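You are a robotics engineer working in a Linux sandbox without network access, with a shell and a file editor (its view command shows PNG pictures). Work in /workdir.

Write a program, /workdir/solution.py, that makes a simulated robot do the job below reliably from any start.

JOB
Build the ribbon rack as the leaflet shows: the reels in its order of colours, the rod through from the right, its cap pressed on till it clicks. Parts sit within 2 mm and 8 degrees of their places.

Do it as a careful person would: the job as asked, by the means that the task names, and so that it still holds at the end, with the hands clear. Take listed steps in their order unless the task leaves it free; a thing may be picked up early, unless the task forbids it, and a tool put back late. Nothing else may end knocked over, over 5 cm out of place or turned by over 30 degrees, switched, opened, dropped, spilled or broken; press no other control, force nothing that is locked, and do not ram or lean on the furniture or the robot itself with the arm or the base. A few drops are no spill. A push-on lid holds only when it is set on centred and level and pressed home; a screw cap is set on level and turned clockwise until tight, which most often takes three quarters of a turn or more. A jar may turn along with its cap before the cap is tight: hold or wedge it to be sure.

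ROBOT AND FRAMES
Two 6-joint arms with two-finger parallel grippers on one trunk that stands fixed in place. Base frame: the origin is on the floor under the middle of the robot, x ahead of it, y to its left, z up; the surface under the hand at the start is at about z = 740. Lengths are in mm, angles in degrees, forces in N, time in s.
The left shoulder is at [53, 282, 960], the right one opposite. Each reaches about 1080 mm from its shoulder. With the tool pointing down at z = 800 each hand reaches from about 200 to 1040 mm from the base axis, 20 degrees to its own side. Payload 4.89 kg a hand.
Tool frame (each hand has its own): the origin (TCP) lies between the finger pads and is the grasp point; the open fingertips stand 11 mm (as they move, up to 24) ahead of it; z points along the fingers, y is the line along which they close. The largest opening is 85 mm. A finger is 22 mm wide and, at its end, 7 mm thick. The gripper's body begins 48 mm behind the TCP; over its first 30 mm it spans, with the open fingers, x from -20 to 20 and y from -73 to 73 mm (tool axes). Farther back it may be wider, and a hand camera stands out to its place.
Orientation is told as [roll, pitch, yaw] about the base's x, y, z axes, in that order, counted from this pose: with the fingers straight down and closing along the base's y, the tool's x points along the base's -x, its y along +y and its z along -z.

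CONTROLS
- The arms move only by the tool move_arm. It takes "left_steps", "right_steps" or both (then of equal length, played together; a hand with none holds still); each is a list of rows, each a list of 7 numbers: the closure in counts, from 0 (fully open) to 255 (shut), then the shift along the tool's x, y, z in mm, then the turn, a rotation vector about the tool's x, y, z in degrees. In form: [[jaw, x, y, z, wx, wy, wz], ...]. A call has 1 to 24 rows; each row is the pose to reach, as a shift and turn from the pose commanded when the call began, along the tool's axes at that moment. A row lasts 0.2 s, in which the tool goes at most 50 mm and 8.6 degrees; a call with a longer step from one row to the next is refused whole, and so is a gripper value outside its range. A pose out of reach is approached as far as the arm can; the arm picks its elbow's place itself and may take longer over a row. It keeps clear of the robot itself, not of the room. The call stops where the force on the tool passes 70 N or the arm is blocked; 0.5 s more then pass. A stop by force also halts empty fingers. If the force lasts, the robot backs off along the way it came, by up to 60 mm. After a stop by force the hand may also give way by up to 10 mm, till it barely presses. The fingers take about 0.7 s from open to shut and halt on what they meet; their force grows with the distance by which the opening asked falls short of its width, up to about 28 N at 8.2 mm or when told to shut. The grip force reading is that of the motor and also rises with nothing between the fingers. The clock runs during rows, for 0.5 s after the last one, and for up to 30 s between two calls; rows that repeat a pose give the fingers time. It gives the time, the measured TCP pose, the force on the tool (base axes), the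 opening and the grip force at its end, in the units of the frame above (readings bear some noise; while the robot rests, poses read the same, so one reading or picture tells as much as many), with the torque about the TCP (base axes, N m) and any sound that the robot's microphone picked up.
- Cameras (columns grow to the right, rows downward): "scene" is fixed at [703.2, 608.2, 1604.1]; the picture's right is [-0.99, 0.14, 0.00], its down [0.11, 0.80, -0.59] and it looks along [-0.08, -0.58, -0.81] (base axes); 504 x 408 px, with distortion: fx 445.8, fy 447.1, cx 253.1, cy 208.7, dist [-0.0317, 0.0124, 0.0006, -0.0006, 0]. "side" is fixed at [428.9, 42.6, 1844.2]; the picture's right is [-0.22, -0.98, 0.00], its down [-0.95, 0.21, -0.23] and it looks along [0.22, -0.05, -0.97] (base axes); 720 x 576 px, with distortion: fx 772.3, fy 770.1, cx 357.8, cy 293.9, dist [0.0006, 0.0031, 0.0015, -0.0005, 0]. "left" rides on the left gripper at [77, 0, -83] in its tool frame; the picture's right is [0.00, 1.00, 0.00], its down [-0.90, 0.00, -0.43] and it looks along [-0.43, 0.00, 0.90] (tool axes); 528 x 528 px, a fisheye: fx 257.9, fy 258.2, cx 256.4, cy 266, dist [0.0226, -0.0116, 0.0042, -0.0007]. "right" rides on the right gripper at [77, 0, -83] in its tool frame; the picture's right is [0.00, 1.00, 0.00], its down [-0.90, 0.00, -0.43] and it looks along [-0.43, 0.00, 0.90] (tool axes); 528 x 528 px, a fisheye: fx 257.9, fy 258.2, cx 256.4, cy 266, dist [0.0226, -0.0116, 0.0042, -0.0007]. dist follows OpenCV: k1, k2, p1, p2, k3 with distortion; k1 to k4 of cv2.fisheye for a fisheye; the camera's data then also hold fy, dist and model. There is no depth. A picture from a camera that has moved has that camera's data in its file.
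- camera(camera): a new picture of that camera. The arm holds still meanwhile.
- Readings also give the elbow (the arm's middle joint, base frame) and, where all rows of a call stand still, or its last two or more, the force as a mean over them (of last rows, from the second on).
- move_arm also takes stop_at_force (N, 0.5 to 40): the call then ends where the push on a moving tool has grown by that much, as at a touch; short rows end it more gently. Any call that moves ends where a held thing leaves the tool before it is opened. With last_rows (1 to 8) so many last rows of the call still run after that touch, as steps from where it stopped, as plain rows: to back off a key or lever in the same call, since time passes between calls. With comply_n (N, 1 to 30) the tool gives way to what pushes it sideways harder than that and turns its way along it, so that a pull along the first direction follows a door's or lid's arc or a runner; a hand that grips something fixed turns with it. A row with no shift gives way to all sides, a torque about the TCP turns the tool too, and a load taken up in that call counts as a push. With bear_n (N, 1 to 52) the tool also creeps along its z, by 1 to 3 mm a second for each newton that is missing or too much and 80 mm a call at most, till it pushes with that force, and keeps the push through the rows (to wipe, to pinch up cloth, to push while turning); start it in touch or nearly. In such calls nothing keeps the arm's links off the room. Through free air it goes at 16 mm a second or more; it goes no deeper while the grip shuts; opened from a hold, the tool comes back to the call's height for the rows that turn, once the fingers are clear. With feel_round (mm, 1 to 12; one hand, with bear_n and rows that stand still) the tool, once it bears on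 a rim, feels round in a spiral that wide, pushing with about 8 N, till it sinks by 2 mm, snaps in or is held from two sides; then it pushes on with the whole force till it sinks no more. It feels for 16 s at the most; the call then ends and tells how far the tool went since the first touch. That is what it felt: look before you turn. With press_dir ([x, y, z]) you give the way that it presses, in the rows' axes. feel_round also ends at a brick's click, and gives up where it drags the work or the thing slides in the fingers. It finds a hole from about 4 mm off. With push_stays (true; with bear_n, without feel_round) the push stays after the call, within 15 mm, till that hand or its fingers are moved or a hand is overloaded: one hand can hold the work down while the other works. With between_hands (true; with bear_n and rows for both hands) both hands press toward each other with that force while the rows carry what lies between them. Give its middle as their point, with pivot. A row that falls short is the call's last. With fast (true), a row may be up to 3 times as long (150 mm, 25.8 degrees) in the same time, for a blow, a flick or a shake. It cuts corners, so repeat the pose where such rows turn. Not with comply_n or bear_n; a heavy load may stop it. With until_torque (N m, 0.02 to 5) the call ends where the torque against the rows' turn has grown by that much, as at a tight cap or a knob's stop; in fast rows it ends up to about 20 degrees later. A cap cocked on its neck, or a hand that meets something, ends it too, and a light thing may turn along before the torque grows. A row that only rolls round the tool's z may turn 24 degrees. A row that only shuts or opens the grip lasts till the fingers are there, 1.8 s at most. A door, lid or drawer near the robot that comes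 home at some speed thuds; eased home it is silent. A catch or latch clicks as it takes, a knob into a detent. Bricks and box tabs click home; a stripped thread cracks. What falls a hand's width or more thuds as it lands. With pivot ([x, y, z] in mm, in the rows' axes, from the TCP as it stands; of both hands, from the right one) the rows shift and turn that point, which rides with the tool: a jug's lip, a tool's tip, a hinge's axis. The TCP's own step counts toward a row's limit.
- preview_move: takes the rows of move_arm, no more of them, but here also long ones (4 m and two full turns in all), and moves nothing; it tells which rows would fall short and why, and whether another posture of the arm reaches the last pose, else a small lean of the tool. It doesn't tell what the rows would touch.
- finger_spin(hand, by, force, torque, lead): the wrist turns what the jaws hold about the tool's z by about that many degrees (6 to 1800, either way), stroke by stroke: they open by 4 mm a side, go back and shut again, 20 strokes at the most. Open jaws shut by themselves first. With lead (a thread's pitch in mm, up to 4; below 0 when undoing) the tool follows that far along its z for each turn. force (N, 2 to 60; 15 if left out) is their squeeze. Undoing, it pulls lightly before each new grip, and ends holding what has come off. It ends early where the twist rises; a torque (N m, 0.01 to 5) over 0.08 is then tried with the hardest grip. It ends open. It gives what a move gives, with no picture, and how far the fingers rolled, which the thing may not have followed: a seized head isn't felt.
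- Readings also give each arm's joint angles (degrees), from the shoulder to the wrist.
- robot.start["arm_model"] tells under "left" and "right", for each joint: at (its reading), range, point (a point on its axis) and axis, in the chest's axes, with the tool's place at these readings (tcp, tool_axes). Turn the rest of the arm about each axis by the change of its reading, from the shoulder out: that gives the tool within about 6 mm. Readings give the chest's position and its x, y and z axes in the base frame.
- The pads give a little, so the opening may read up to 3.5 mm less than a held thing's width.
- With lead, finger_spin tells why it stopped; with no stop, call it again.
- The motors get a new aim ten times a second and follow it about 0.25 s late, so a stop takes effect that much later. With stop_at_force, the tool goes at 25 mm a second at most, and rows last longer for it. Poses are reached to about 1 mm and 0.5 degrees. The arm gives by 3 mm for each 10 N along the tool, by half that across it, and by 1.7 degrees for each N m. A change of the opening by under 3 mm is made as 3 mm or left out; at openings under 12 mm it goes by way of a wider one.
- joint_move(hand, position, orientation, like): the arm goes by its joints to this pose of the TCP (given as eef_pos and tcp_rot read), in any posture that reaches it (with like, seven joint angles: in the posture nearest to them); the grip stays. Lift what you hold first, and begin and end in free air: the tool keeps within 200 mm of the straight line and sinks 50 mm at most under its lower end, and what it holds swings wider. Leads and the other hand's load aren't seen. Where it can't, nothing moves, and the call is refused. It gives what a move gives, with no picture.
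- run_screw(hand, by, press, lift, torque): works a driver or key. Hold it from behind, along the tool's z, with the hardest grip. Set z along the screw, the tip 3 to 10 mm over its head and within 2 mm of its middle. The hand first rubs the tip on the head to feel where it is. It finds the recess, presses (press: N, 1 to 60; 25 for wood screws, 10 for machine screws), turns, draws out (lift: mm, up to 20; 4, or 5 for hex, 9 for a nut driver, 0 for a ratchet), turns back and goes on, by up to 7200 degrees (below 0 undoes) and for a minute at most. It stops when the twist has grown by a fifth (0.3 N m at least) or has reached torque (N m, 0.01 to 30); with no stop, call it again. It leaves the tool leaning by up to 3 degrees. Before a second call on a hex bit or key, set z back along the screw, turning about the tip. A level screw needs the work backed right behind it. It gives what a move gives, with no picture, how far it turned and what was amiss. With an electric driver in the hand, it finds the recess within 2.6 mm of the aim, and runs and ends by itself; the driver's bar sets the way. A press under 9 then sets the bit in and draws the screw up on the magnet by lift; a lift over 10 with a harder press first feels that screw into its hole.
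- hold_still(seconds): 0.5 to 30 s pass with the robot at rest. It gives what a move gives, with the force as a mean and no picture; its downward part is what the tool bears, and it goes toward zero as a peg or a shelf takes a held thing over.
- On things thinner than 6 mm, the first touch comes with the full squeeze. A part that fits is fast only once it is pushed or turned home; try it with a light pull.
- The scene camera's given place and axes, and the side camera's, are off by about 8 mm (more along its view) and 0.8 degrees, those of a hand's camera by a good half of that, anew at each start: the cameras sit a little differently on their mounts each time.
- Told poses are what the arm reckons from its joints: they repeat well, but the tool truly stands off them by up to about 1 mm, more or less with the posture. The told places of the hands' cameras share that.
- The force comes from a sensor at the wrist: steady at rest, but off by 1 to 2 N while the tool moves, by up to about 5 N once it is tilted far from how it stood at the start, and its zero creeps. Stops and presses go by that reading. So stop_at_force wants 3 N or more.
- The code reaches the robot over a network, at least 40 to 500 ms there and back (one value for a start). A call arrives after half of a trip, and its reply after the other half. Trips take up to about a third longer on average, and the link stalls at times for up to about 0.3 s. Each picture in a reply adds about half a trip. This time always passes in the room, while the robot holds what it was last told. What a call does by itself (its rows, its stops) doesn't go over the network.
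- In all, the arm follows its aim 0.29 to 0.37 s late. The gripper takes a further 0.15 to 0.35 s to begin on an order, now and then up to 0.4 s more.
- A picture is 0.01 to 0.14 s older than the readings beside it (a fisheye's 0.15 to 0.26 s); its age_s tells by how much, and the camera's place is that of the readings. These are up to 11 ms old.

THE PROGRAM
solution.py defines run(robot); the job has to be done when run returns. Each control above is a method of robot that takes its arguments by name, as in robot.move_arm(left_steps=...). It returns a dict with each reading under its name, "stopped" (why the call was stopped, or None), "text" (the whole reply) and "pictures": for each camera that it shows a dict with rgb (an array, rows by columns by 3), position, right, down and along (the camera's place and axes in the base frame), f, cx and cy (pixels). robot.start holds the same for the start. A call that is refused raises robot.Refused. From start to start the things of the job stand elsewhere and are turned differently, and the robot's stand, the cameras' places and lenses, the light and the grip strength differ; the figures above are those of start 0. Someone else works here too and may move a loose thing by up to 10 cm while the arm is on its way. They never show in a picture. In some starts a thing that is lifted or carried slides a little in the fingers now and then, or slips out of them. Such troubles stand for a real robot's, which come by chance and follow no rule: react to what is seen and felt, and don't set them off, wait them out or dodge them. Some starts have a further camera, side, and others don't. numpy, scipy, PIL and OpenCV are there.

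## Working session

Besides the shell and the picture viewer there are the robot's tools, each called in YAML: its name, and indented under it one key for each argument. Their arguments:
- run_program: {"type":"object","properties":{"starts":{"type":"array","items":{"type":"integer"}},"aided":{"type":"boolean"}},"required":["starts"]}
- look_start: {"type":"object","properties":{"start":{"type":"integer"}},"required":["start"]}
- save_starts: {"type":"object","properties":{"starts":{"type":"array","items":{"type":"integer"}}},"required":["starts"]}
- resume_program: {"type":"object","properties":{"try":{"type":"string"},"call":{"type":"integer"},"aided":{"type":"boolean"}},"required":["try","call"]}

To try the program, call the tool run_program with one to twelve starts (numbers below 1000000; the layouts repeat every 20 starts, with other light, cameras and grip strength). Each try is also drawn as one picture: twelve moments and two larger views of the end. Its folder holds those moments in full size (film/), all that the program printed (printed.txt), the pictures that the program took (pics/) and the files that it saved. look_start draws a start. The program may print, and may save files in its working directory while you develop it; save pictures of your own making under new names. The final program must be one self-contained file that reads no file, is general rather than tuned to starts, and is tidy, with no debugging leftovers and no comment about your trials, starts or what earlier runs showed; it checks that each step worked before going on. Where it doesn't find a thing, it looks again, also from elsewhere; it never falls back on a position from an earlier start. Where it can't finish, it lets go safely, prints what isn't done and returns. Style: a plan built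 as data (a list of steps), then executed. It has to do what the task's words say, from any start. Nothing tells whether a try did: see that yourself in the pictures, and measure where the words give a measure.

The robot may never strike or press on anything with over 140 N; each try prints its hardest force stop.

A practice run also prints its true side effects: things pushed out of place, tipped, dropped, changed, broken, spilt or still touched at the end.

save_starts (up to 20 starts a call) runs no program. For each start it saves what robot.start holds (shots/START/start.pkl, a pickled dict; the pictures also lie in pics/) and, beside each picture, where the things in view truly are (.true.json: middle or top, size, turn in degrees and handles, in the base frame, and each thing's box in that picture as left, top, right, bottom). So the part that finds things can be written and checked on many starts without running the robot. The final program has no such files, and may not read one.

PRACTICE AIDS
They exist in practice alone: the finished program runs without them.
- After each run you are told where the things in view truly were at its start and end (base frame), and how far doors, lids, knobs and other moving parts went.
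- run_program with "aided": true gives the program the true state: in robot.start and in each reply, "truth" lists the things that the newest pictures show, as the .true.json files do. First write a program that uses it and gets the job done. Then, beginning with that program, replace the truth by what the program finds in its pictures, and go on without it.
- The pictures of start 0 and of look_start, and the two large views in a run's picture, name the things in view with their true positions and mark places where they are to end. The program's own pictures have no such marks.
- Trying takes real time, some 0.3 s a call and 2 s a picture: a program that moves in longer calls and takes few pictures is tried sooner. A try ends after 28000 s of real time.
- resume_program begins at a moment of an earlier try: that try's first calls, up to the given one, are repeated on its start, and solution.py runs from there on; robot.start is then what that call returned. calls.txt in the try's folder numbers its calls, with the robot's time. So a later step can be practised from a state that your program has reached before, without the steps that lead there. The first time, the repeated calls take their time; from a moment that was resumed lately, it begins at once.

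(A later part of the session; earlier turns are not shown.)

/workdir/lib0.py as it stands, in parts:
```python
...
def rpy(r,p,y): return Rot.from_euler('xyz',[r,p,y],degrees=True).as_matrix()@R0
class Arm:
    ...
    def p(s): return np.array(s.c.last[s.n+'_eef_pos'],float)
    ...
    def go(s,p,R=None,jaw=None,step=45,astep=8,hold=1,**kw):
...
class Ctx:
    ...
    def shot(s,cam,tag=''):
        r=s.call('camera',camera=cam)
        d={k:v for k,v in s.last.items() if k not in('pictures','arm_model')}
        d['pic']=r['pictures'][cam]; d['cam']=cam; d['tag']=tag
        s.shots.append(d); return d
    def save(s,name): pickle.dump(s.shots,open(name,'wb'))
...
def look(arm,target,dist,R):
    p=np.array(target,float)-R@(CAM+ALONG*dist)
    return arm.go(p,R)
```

run_program:
  starts: [0]

```text
start 0: the program ran to its end; ended at 77 s after 51 calls; force stops 0; side effects: none; picture: runs/003_start0/film.png
truly, at the start (base frame, mm): rack base middle [714.0, -28.0, 758.0], turned -94.0 degrees; end cheek middle [757.0, 316.0, 784.0], turned -77.0 degrees; divider middle [658.0, 340.0, 778.0], turned -77.0 degrees; divider middle [669.0, 295.0, 778.0], turned -77.0 degrees; divider middle [690.0, 206.0, 778.0], turned -77.0 degrees; divider middle [746.0, 361.0, 778.0], turned -77.0 degrees; divider middle [767.0, 271.0, 778.0], turned -77.0 degrees; divider middle [778.0, 226.0, 778.0], turned -77.0 degrees; end cheek middle [680.0, 250.0, 784.0], turned -77.0 degrees; ribbon reel middle [622.0, -296.0, 751.0], turned 94.0 degrees; ribbon reel middle [822.0, -187.0, 751.0], turned 90.0 degrees; ribbon reel middle [708.0, -308.0, 751.0], turned 156.0 degrees; ribbon reel middle [722.0, -221.0, 751.0], turned -170.0 degrees; ribbon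 reel middle [883.0, -482.0, 751.0], turned -123.0 degrees; ribbon reel middle [916.0, -274.0, 751.0], turned 147.0 degrees; ribbon reel middle [683.0, -431.0, 751.0], turned 67.0 degrees
truly, at the end (base frame, mm): rack base middle [714.0, -28.0, 758.0], turned -94.0 degrees; end cheek middle [757.0, 316.0, 784.0], turned -77.0 degrees; divider middle [658.0, 340.0, 778.0], turned -77.0 degrees; divider middle [669.0, 295.0, 778.0], turned -77.0 degrees; divider middle [690.0, 206.0, 778.0], turned -77.0 degrees; divider middle [746.0, 361.0, 778.0], turned -77.0 degrees; divider middle [767.0, 271.0, 778.0], turned -77.0 degrees; divider middle [778.0, 226.0, 778.0], turned -77.0 degrees; end cheek middle [680.0, 250.0, 784.0], turned -77.0 degrees; ribbon reel middle [622.0, -296.0, 751.0], turned 94.0 degrees; ribbon reel middle [822.0, -187.0, 751.0], turned 90.0 degrees; ribbon reel middle [708.0, -308.0, 751.0], turned 156.0 degrees; ribbon reel middle [722.0, -221.0, 751.0], turned -170.0 degrees; ribbon reel middle [883.0, -482.0, 751.0], turned -123.0 degrees; ribbon reel middle [916.0, -274.0, 751.0], turned 147.0 degrees; ribbon reel middle [683.0, -431.0, 751.0], turned 67.0 degrees
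base None [704.5 -27.5 857.9] [21.1, 43.0, 0.0, 72.8, 115.7, 90.0, 21.2]
base None [746.8 -27.8 842.5] [17.7, 66.0, 0.0, 28.6, 70.7, 82.8, 16.2]
base None [ 748.3 -100.4  821.9] [13.0, 60.5, 0.0, 42.3, 78.2, 84.5, 11.8]
base None [744.7  39.7 821.4] [21.8, 79.3, 0.0, 4.5, 61.0, 81.0, 19.9]
base None [ 714.3 -116.4  831. ] [14.1, 40.7, 0.0, 81.5, 122.1, 89.8, -76.0]
base None [714.3 -47.4 838.1] [22.4, 46.7, 0.0, 68.7, 111.4, 99.1, -67.3]
base None [ 714.  -164.5  826.2] [1.8, 37.4, 0.0, 92.8, 131.4, 65.4, -88.0]
base None [673.6 -99.9 828.8] [19.7, 35.8, 0.0, 107.3, 171.6, 99.5, 17.6]
base None [673.7  29.9 828.9] [30.8, 42.6, 0.0, 92.6, 161.5, 104.7, 27.1]
cap None [ 627.  -159.9  801.9] [12.3, 32.6, 0.0, 101.8, 134.5, 90.2, 12.2]
cap None [ 648.2 -160.4  792.5] [10.1, 45.0, 0.0, 76.8, 97.2, 85.6, 9.3]
cap None [ 600.4 -160.2  801.8] [15.9, 32.0, 0.0, 123.6, 184.6, 97.7, 13.8]
ruler None [553.3  -9.7 802.1] [23.9, 42.7, 0.0, 80.0, 99.7, 80.1, 21.9]
ruler None [496.3 -10.  807.9] [37.5, 31.7, 0.0, 119.9, 176.0, 107.8, 33.6]
reel None [ 655.5 -296.5  801.6] [-0.9, 41.1, 0.0, 82.6, 98.6, 90.2, -0.8]
reel None [ 585.  -295.7  810. ] [-1.5, 29.2, 0.0, 137.1, 201.4, 89.2, -1.2]
rod None [805.6 -99.4 838.4] [14.4, 48.2, 0.0, 69.7, 127.4, 92.2, 14.3]
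rod None [806.   58.7 838.3] [25.2, 59.6, 0.0, 47.5, 116.3, 94.3, 24.5]
leaf None [841.  -19.  919.4] [21.8, 47.7, 0.0, 70.0, 150.7, 102.3, 18.1]
leaf None [ 865.8 -110.1  904.5] [14.5, 46.3, 0.0, 75.5, 155.9, 98.4, 12.2]
holder None [751.2 283.6 881.6] [0.1, 49.4, 0.0, 54.3, 78.6, 89.8, 0.0]
holder None [713.3 282.7 888.9] [0.3, 30.4, 0.0, 89.6, 119.8, 90.0, 0.3]
holder None [743.6 190.1 857.7] [14.0, 44.4, 0.0, 70.4, 106.6, 108.5, 115.3]
holder None [715.2 390.4 858.1] [-16.7, 30.3, 0.0, 97.3, 126.2, 70.0, -94.2]
```

```bash
cd /workdir; cat > mont.py <<'EOF'
import sys,pickle,cv2,numpy as np
def mont(ims,cols,out,scale=1,crop=None):
    o=[]
    for im in ims:
        if crop: im=im[crop[1]:crop[3],crop[0]:crop[2]]
        if scale!=1: im=cv2.resize(im,None,fx=scale,fy=scale,interpolation=cv2.INTER_CUBIC)
        o.append(im)
    h=max(i.shape[0] for i in o); w=max(i.shape[1] for i in o)
    o=[cv2.copyMakeBorder(i,0,h-i.shape[0],0,w-i.shape[1],0) for i in o]
    while len(o)%cols: o.append(o[0]*0)
    cv2.imwrite(out,np.vstack([np.hstack(o[i:i+cols]) for i in range(0,len(o),cols)]))
def bgr(s): return np.ascontiguousarray(s['pic']['rgb'][:,:,::-1])
EOF
python3 -c "
from mont import *
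S=pickle.load(open('runs/003_start0/e.pkl','rb'))
mont([bgr(S[i]) for i in (1,2,4,7)],2,'v/a.png',1.9,(50,100,470,400))
mont([bgr(S[i]) for i in (9,10,12,13,14,15)],3,'v/b.png',1.9,(120,130,400,390))
"
```

```text
(no output)
```

View /workdir/v/a.png

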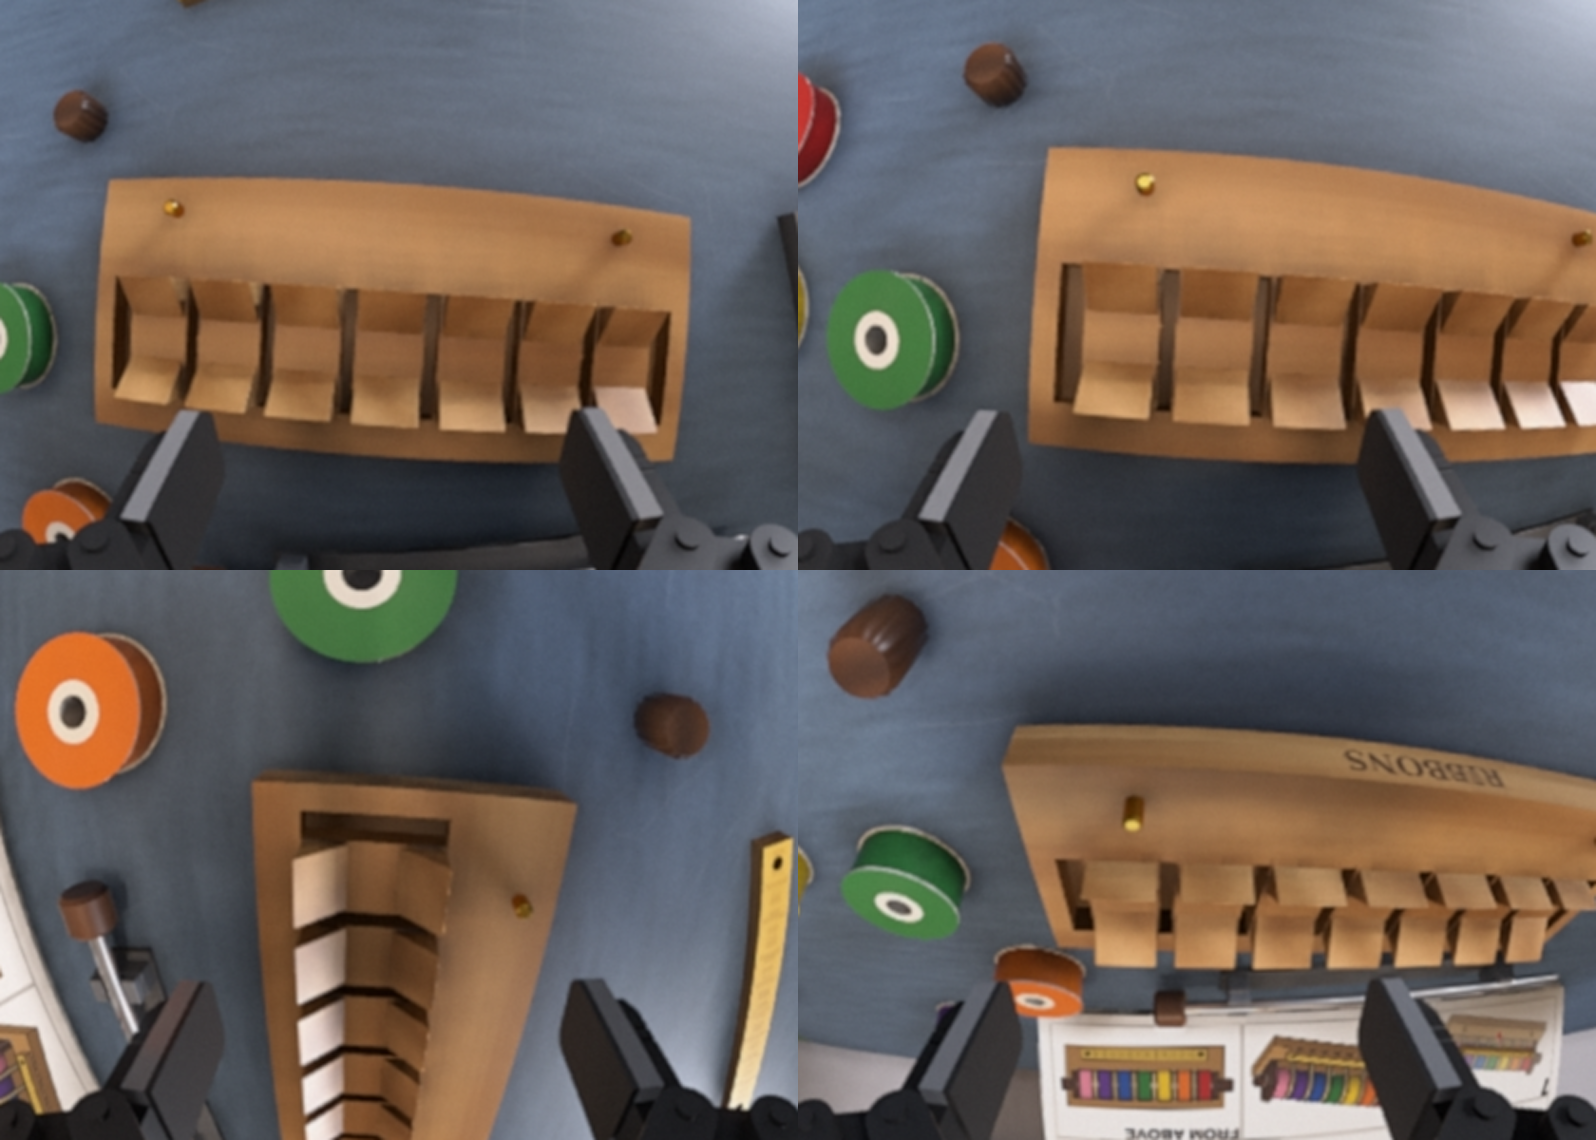

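View /workdir/v/b.png

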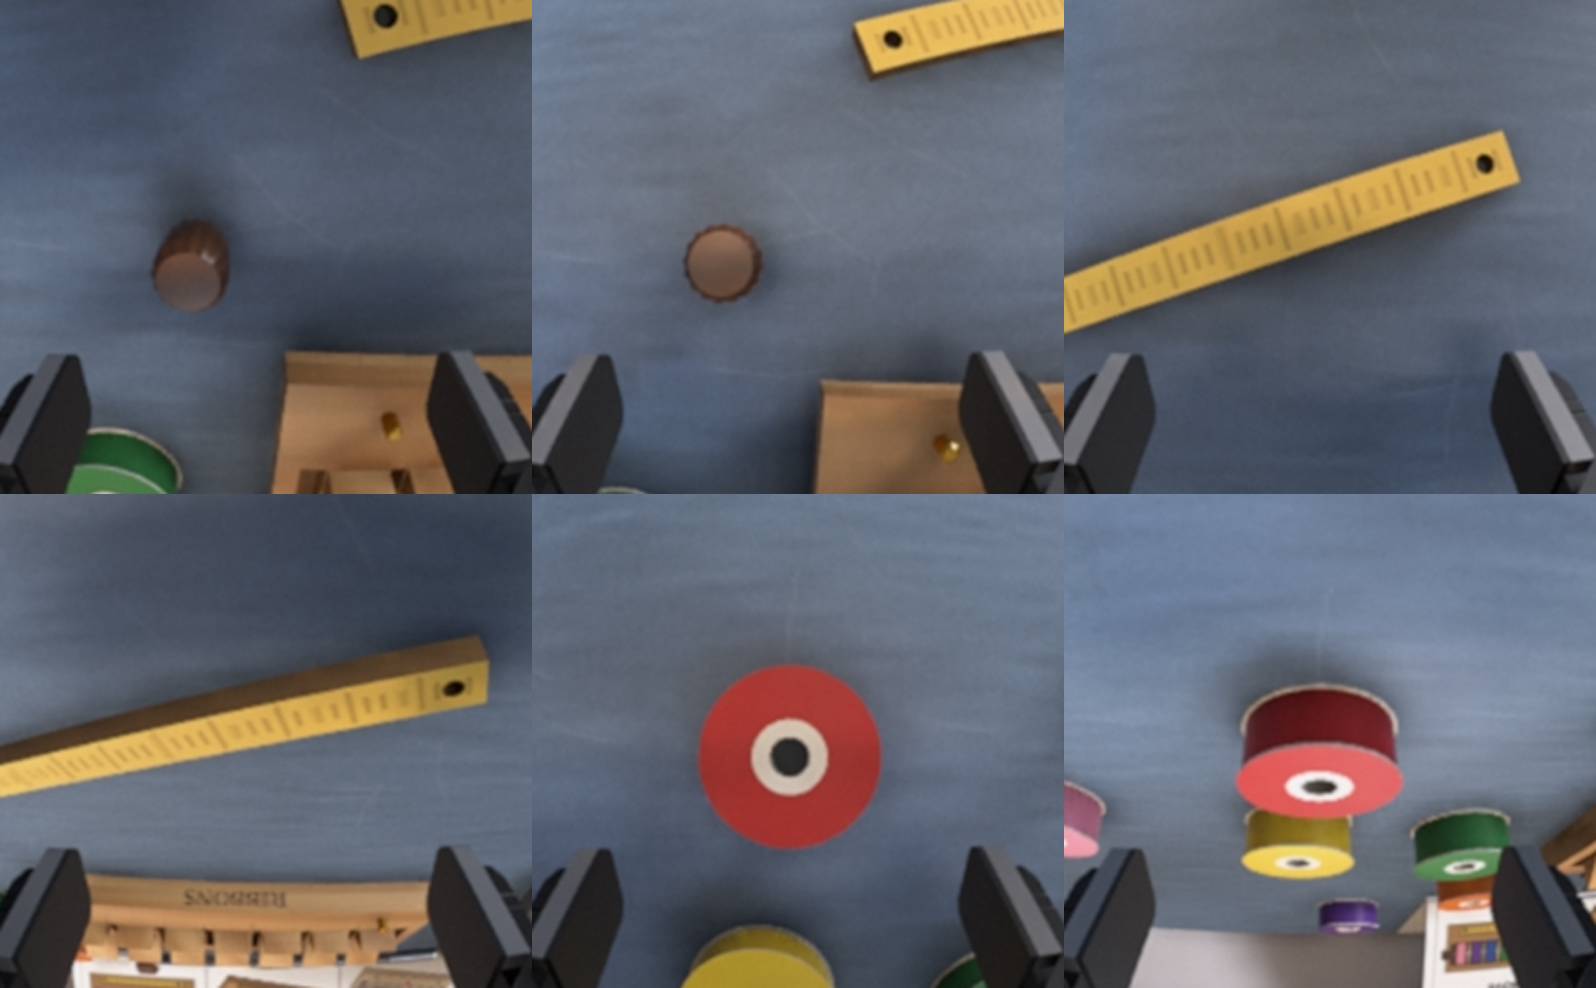

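```bash
cd /workdir; python3 -c "
from mont import *
S=pickle.load(open('runs/003_start0/e.pkl','rb'))
o=[bgr(S[i]) for i in (16,17,18,19)]
o[2]=o[2][::-1,::-1][128:,:].copy(); o[3]=o[3][::-1,::-1][128:].copy()
mont(o,2,'v/a.png',1.9,(50,50,470,380))
mont([bgr(S[i]) for i in (20,21,22,23)],2,'v/b.png',1.9,(50,100,470,400))
"
```

```text
(no output)
```

View /workdir/v/a.png

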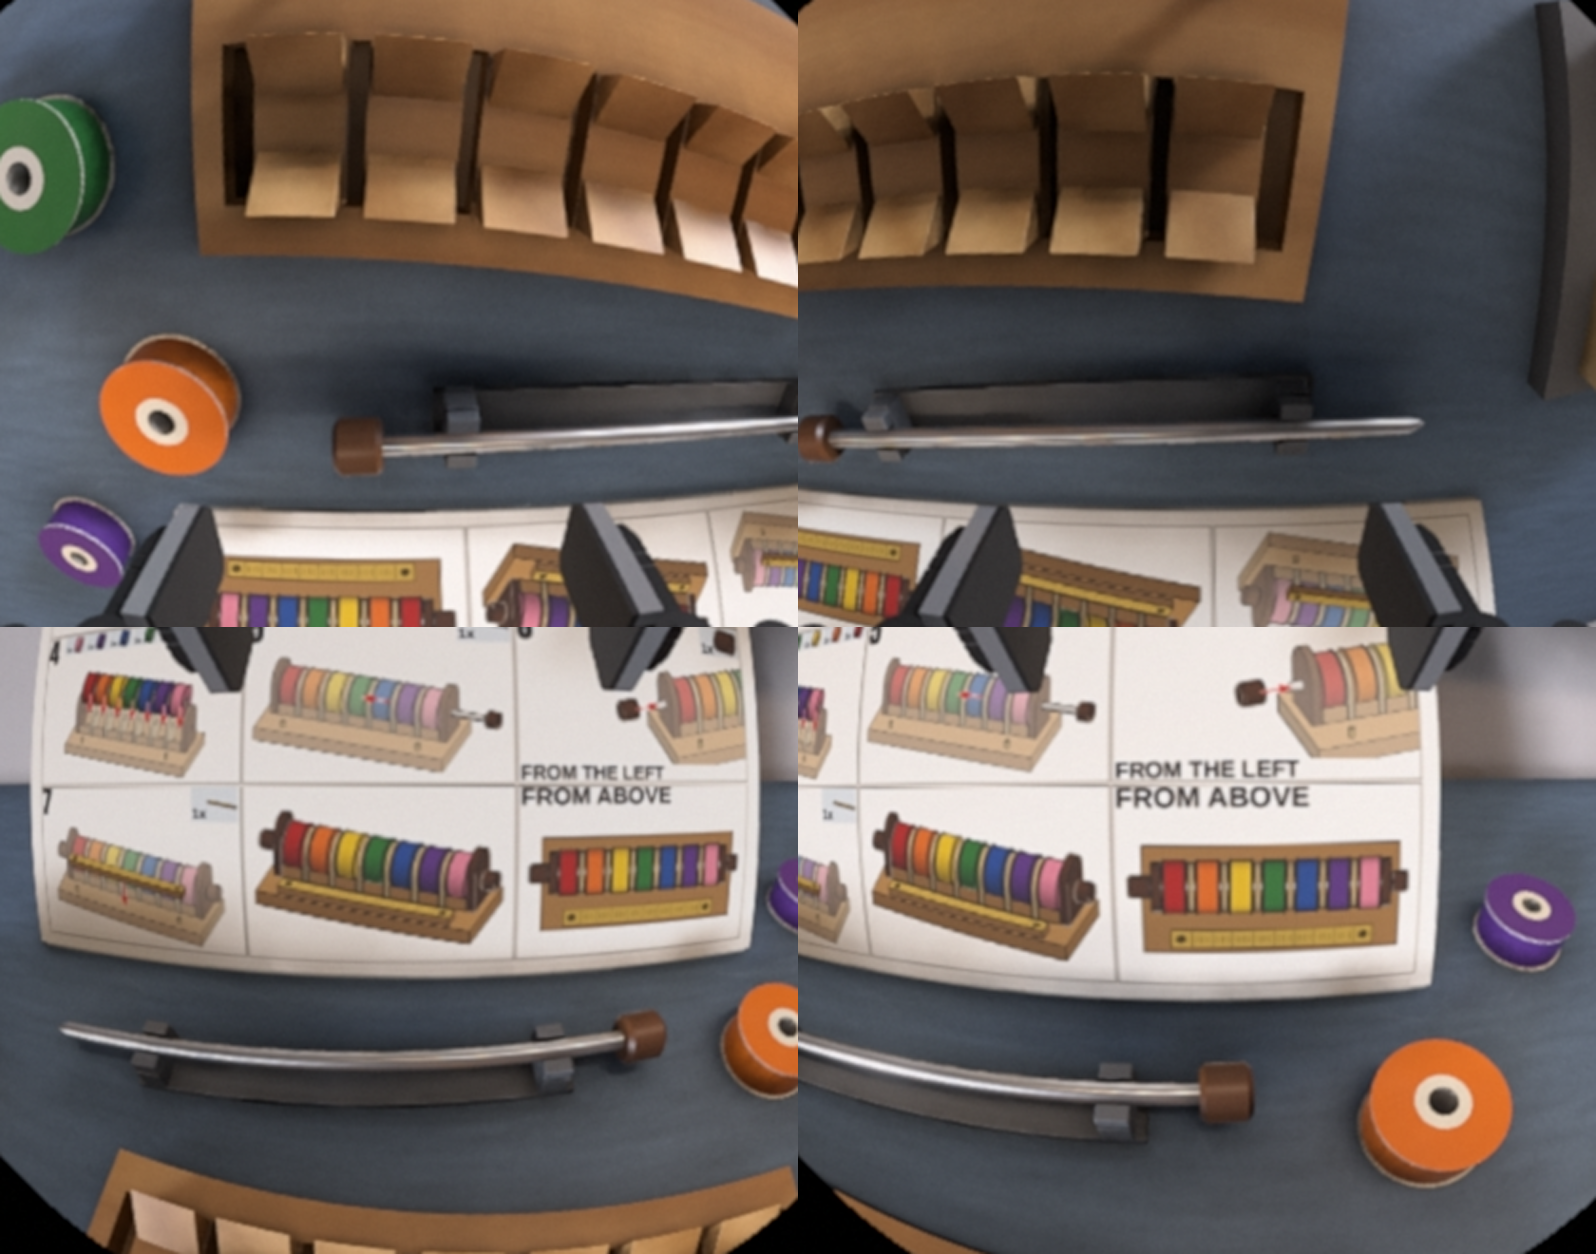

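View /workdir/v/b.png

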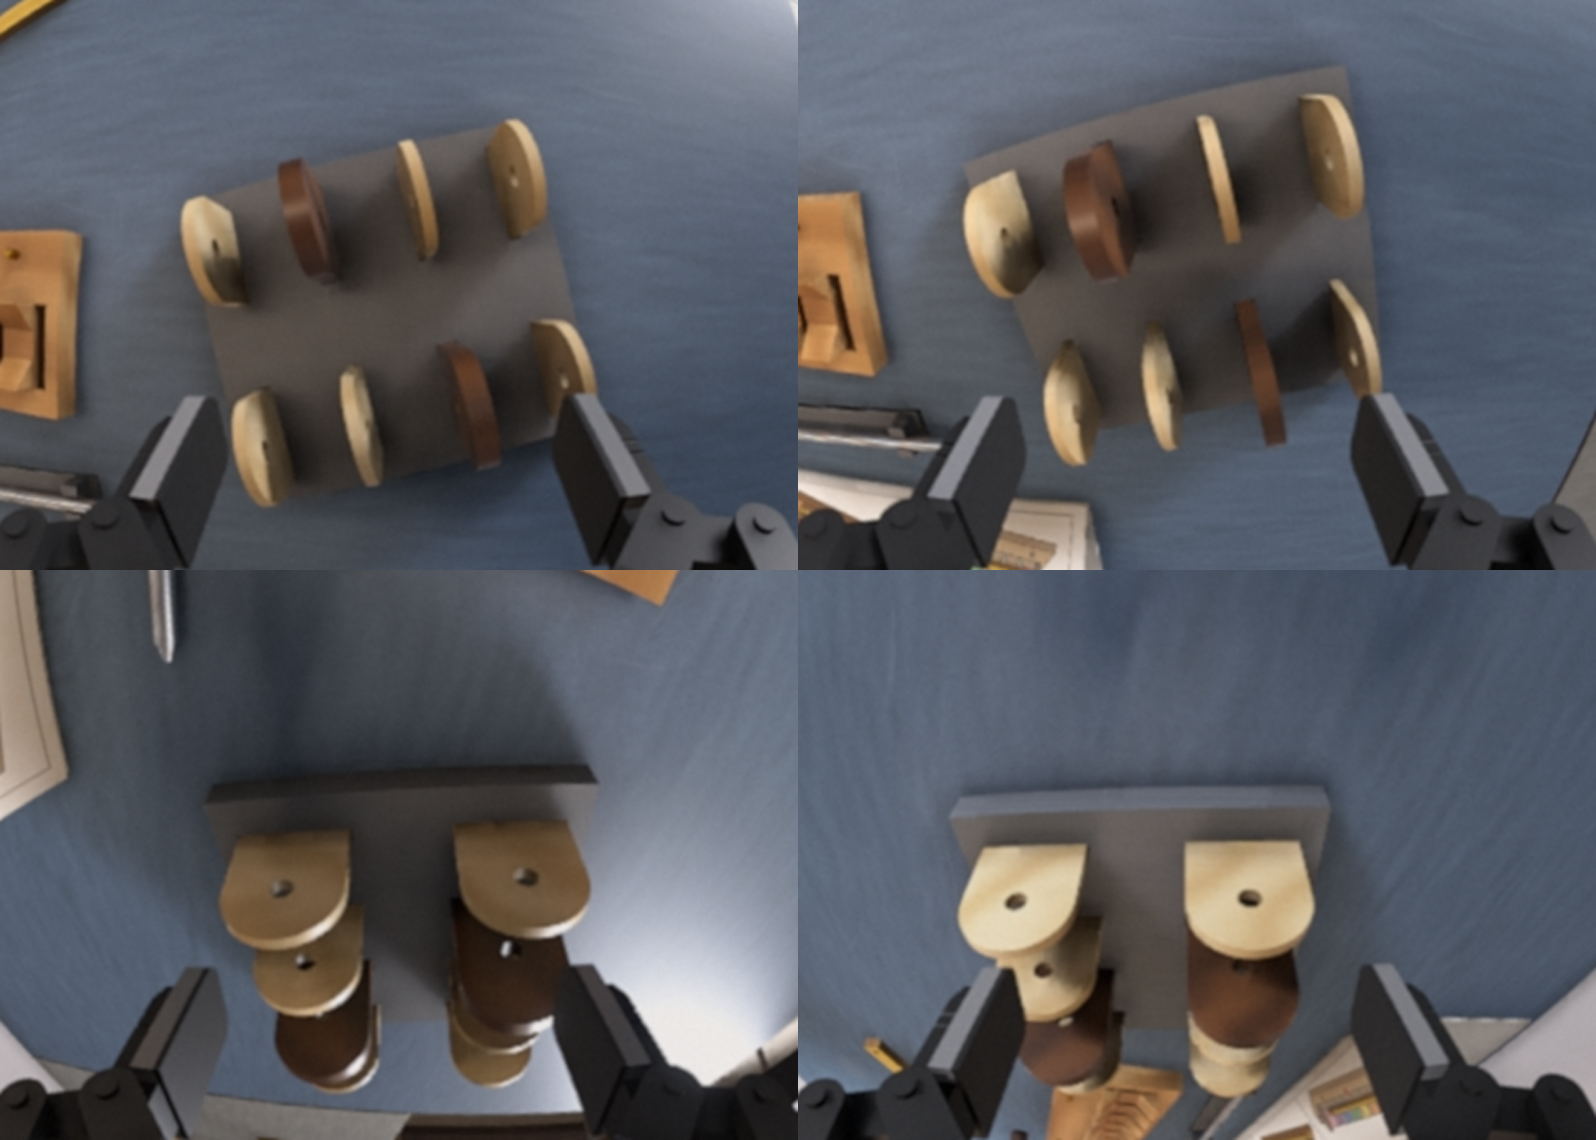

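```bash
cd /workdir
python3 -c "
from lib0 import *
S=pickle.load(open('runs/003_start0/e.pkl','rb'))
np.set_printoptions(precision=2,suppress=True)
for s in S:
    c=s['cam'];p=s['pic'];R=rpy(*s[c+'_tcp_rot']);t=np.array(s[c+'_eef_pos'])
    Rc=np.array([p['right'],p['down'],p['along']]).T
    print(c,R.T@(p['position']-t),Rot.from_matrix(R.T@Rc).as_euler('ZXY',degrees=True),p['age_s'])
"
cat > solution.py <<'EOF'
import sys,os
sys.path.insert(0,'/workdir')
from lib0 import *
def run(robot):
    c=Ctx(robot); A=c.Rr; L=c.L
    def pr(t,r,n='right'): print(t,r['stopped'],[r[n+k] for k in('_eef_pos','_tcp_rot','_force','_torque','_width','_grasp_force')],r['time'])
    # gripper views
    A.go([560,-120,950],rpy(0,0,0))
    L.go([560,200,1000],rpy(0,0,-90))
    look(L,[560,-120,1030],260,rpy(0,-55,-90)); c.shot('left','grip')
    A.go([560,-120,950],rpy(0,0,90)); c.shot('left','grip')
    A.go(A.p,jaw=95,hold=4); c.shot('left','grip');c.shot('right','grip')
    A.go(A.p,jaw=215,hold=4); c.shot('left','grip');c.shot('right','grip')
    A.go(A.p,jaw=255,hold=4); c.shot('left','grip');c.shot('right','grip')
    A.go([560,-120,950],rpy(0,0,0)); c.shot('left','grip')
    L.go([560,350,1050],rpy(0,0,0))
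    for j in (0,30,60,90,120,150,180,200,215,230,240,255,200,100):
        pr(j,A.go(A.p,jaw=j,hold=5))
    yaw=-94; u=np.array([np.cos(np.radians(yaw)),np.sin(np.radians(yaw)),0]); v=np.cross([0,0,1],u)
    P=np.array([714,-28,0])+v*14
    R=rpy(0,0,86)
    pr('a',A.go(P+[0,0,860],R,jaw=30))
    pr('b',A.go(P+[0,0,780],R,step=15,stop_at_force=8))
    pr('c',A.go(A.p,jaw=255,hold=5)); c.shot('right','hold')
    pr('d',A.go(A.p+[0,0,40],step=10,hold=3)); c.shot('right','hold')
    pr('e',A.go(A.p+[-60,60,0],rpy(0,0,46),step=15,astep=5,hold=3)); c.shot('right','hold')
    pr('f',A.go(A.p+[0,0,-45],step=10,stop_at_force=6))
    pr('g',A.go(A.p,jaw=30,hold=5))
    pr('h',A.go(A.p+[0,0,100]))
    c.save('e.pkl')
EOF
```

```text
right [ 77.44   0.37 -82.56] [ 89.99 -25.5   -0.  ] 0.229
right [ 77.24   0.19 -82.29] [ 89.96 -25.46  -0.08] 0.235
right [ 76.99   0.4  -82.36] [ 90.   -25.43  -0.12] 0.231
right [ 77.34   0.12 -82.89] [ 90.07 -25.42   0.03] 0.231
right [ 76.46   0.78 -82.53] [ 90.07 -25.44   0.11] 0.234
right [ 76.69   0.64 -82.85] [ 90.04 -25.39   0.09] 0.237
right [ 76.72   0.65 -82.75] [ 90.   -25.49   0.02] 0.236
right [ 77.36   0.22 -83.13] [ 89.96 -25.4   -0.02] 0.225
right [ 77.64  -0.02 -82.96] [ 89.96 -25.46  -0.02] 0.242
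right [ 77.66   0.15 -82.74] [ 89.97 -25.46  -0.06] 0.238
right [ 77.46   0.18 -82.78] [ 90.07 -25.45   0.  ] 0.218
right [ 77.45   0.15 -83.18] [ 89.97 -25.41   0.01] 0.24
right [ 77.29   0.24 -82.2 ] [ 89.99 -25.47  -0.02] 0.237
right [ 77.54   0.5  -83.13] [ 89.95 -25.46  -0.13] 0.239
right [ 77.03   0.43 -82.4 ] [ 89.91 -25.47  -0.17] 0.226
right [ 77.74   0.2  -83.23] [ 89.97 -25.36  -0.03] 0.215
right [ 76.91   0.03 -82.9 ] [ 90.   -25.51   0.02] 0.244
right [ 77.44   0.29 -82.92] [ 90.   -25.42  -0.03] 0.217
right [ 77.41   0.15 -83.14] [ 89.93 -25.38  -0.07] 0.22
right [ 77.58   0.22 -83.25] [ 89.98 -25.42  -0.03] 0.236
left [ 76.14  -0.25 -82.38] [ 90.07 -25.47  -0.02] 0.188
left [ 76.24  -0.4  -82.67] [ 89.98 -25.38  -0.06] 0.174
left [ 77.44  -0.45 -82.73] [ 90.09 -25.39   0.06] 0.187
left [ 76.4    0.51 -82.08] [ 89.91 -25.49  -0.09] 0.202
```

run_program:
  starts: [0]

```text
start 0: the program ran to its end; ended at 89 s after 43 calls; force stops 0; side effects: none; picture: runs/004_start0/film.png
truly, at the start (base frame, mm): rack base middle [714.0, -28.0, 758.0], turned -94.0 degrees; end cheek middle [757.0, 316.0, 784.0], turned -77.0 degrees; divider middle [658.0, 340.0, 778.0], turned -77.0 degrees; divider middle [669.0, 295.0, 778.0], turned -77.0 degrees; divider middle [690.0, 206.0, 778.0], turned -77.0 degrees; divider middle [746.0, 361.0, 778.0], turned -77.0 degrees; divider middle [767.0, 271.0, 778.0], turned -77.0 degrees; divider middle [778.0, 226.0, 778.0], turned -77.0 degrees; end cheek middle [680.0, 250.0, 784.0], turned -77.0 degrees; ribbon reel middle [622.0, -296.0, 751.0], turned 94.0 degrees; ribbon reel middle [822.0, -187.0, 751.0], turned 90.0 degrees; ribbon reel middle [708.0, -308.0, 751.0], turned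 156.0 degrees; ribbon reel middle [722.0, -221.0, 751.0], turned -170.0 degrees; ribbon reel middle [883.0, -482.0, 751.0], turned -123.0 degrees; ribbon reel middle [916.0, -274.0, 751.0], turned 147.0 degrees; ribbon reel middle [683.0, -431.0, 751.0], turned 67.0 degrees
truly, at the end (base frame, mm): rack base middle [659.0, 41.0, 758.0], turned -134.0 degrees; end cheek middle [757.0, 316.0, 784.0], turned -77.0 degrees; divider middle [658.0, 340.0, 778.0], turned -77.0 degrees; divider middle [669.0, 295.0, 778.0], turned -77.0 degrees; divider middle [690.0, 206.0, 778.0], turned -77.0 degrees; divider middle [746.0, 361.0, 778.0], turned -77.0 degrees; divider middle [767.0, 271.0, 778.0], turned -77.0 degrees; divider middle [778.0, 226.0, 778.0], turned -77.0 degrees; end cheek middle [680.0, 250.0, 784.0], turned -77.0 degrees; ribbon reel middle [622.0, -296.0, 751.0], turned 94.0 degrees; ribbon reel middle [822.0, -187.0, 751.0], turned 90.0 degrees; ribbon reel middle [708.0, -308.0, 751.0], turned 156.0 degrees; ribbon reel middle [722.0, -221.0, 751.0], turned -170.0 degrees; ribbon reel middle [883.0, -482.0, 751.0], turned -123.0 degrees; ribbon reel middle [916.0, -274.0, 751.0], turned 147.0 degrees; ribbon reel middle [683.0, -431.0, 751.0], turned 67.0 degrees
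0 None [[560.0, -119.8, 949.6], [0.1, 0.0, 0.0], [0.4, 0.3, 0.4], [-0.02, 0.07, 0.01], 84.8, 0.0] 32.4
30 None [[560.0, -119.8, 949.6], [0.1, 0.0, 0.0], [0.2, 0.4, 0.5], [-0.04, 0.04, 0.01], 74.8, 0.0] 34.9
60 None [[560.0, -119.8, 949.6], [0.1, 0.0, 0.0], [0.4, 0.6, 0.5], [-0.05, 0.08, 0.01], 64.8, 0.1] 37.4
90 None [[560.0, -119.8, 949.6], [0.1, 0.0, 0.0], [0.4, 0.4, 0.3], [-0.03, 0.07, 0.02], 54.7, 0.1] 40.0
120 None [[560.0, -119.8, 949.6], [0.1, 0.0, 0.0], [0.3, 0.4, 0.4], [-0.04, 0.05, 0.02], 44.8, 0.1] 42.5
150 None [[560.0, -119.8, 949.6], [0.1, 0.0, 0.0], [0.4, 0.5, 0.5], [-0.04, 0.06, 0.01], 34.9, 0.0] 45.0
180 None [[560.0, -119.8, 949.6], [0.1, 0.0, 0.0], [0.4, 0.8, 0.3], [-0.09, 0.07, 0.02], 24.8, 0.0] 47.5
200 None [[560.0, -119.8, 949.6], [0.1, 0.0, 0.0], [0.2, 0.5, 0.4], [-0.05, 0.05, 0.02], 18.1, 0.0] 50.0
215 None [[560.0, -119.8, 949.6], [0.1, 0.0, 0.0], [0.5, 0.2, 0.4], [0.0, 0.09, 0.01], 12.7, 0.0] 52.2
230 None [[559.9, -119.8, 949.6], [0.1, 0.0, 0.0], [0.4, 0.4, 0.6], [-0.03, 0.07, 0.01], 8.0, 0.1] 54.7
240 None [[559.9, -119.8, 949.6], [0.1, 0.0, 0.0], [0.4, 0.5, 0.3], [-0.05, 0.07, 0.01], 4.3, 0.0] 56.8
255 None [[560.0, -119.8, 949.6], [0.1, 0.0, 0.0], [0.3, 0.4, 0.5], [-0.04, 0.06, 0.01], 0.0, 22.4] 59.3
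200 None [[560.0, -119.8, 949.6], [0.1, 0.0, 0.0], [0.6, 0.4, 0.5], [-0.04, 0.09, 0.02], 18.1, 0.0] 62.0
100 None [[560.0, -119.8, 949.6], [0.1, 0.0, 0.0], [0.3, 0.2, 0.5], [-0.01, 0.06, 0.01], 51.9, 0.0] 64.7
a None [[727.7, -29.3, 859.3], [0.1, 0.2, 85.9], [0.2, -0.1, 1.1], [0.02, 0.03, 0.01], 74.8, 0.0] 68.0
b None [[728.2, -29.1, 780.7], [0.1, 0.2, 86.3], [0.1, 0.5, 0.8], [-0.05, 0.02, 0.01], 74.8, 0.0] 72.3
c None [[727.9, -29.2, 780.9], [0.0, 0.1, 86.2], [-0.2, 0.1, 2.3], [-0.29, 0.37, -0.17], 48.0, 27.9] 75.0
d None [[728.0, -29.0, 820.5], [0.0, 0.2, 86.3], [0.7, 0.3, -3.6], [-0.03, 0.07, 0.01], 48.0, 28.2] 77.8
e None [[668.2, 31.4, 820.4], [0.0, -0.4, 45.9], [-0.1, 0.8, -3.1], [-0.09, -0.07, 0.02], 48.0, 27.6] 81.5
f stopped in row 6 (right hand): the force on the tool changed by as much as was asked; the commanded pose now lies on the row's line, as far along as the tool got [[668.6, 31.4, 781.0], [0.1, -0.3, 45.7], [0.1, 0.5, -0.9], [-0.03, 0.01, 0.01], 48.0, 27.4] 84.6
g None [[668.4, 31.4, 780.9], [0.1, -0.3, 45.7], [0.1, 0.7, 0.7], [-0.09, 0.04, 0.04], 75.6, 0.0] 87.1
h None [[668.3, 31.1, 881.4], [0.1, -0.3, 45.7], [0.5, 0.5, -0.1], [-0.07, 0.05, 0.0], 75.6, 0.1] 88.8
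```

```bash
cd /workdir; python3 -c "
from mont import *
S=pickle.load(open('runs/004_start0/e.pkl','rb'))
o=[bgr(S[i])[::-1,::-1].copy() for i in (0,1,2,4,6,8)]
o=[(255*(x/255.)**0.6).astype(np.uint8) for x in o]
mont(o,3,'v/a.png',1.9,(130,130,410,400))
o=[bgr(S[i]) for i in (3,5,7,9,10,11)]
o=[(255*(x/255.)**0.7).astype(np.uint8) for x in o]
mont(o,3,'v/b.png',1)
"
```

```text
(no output)
```

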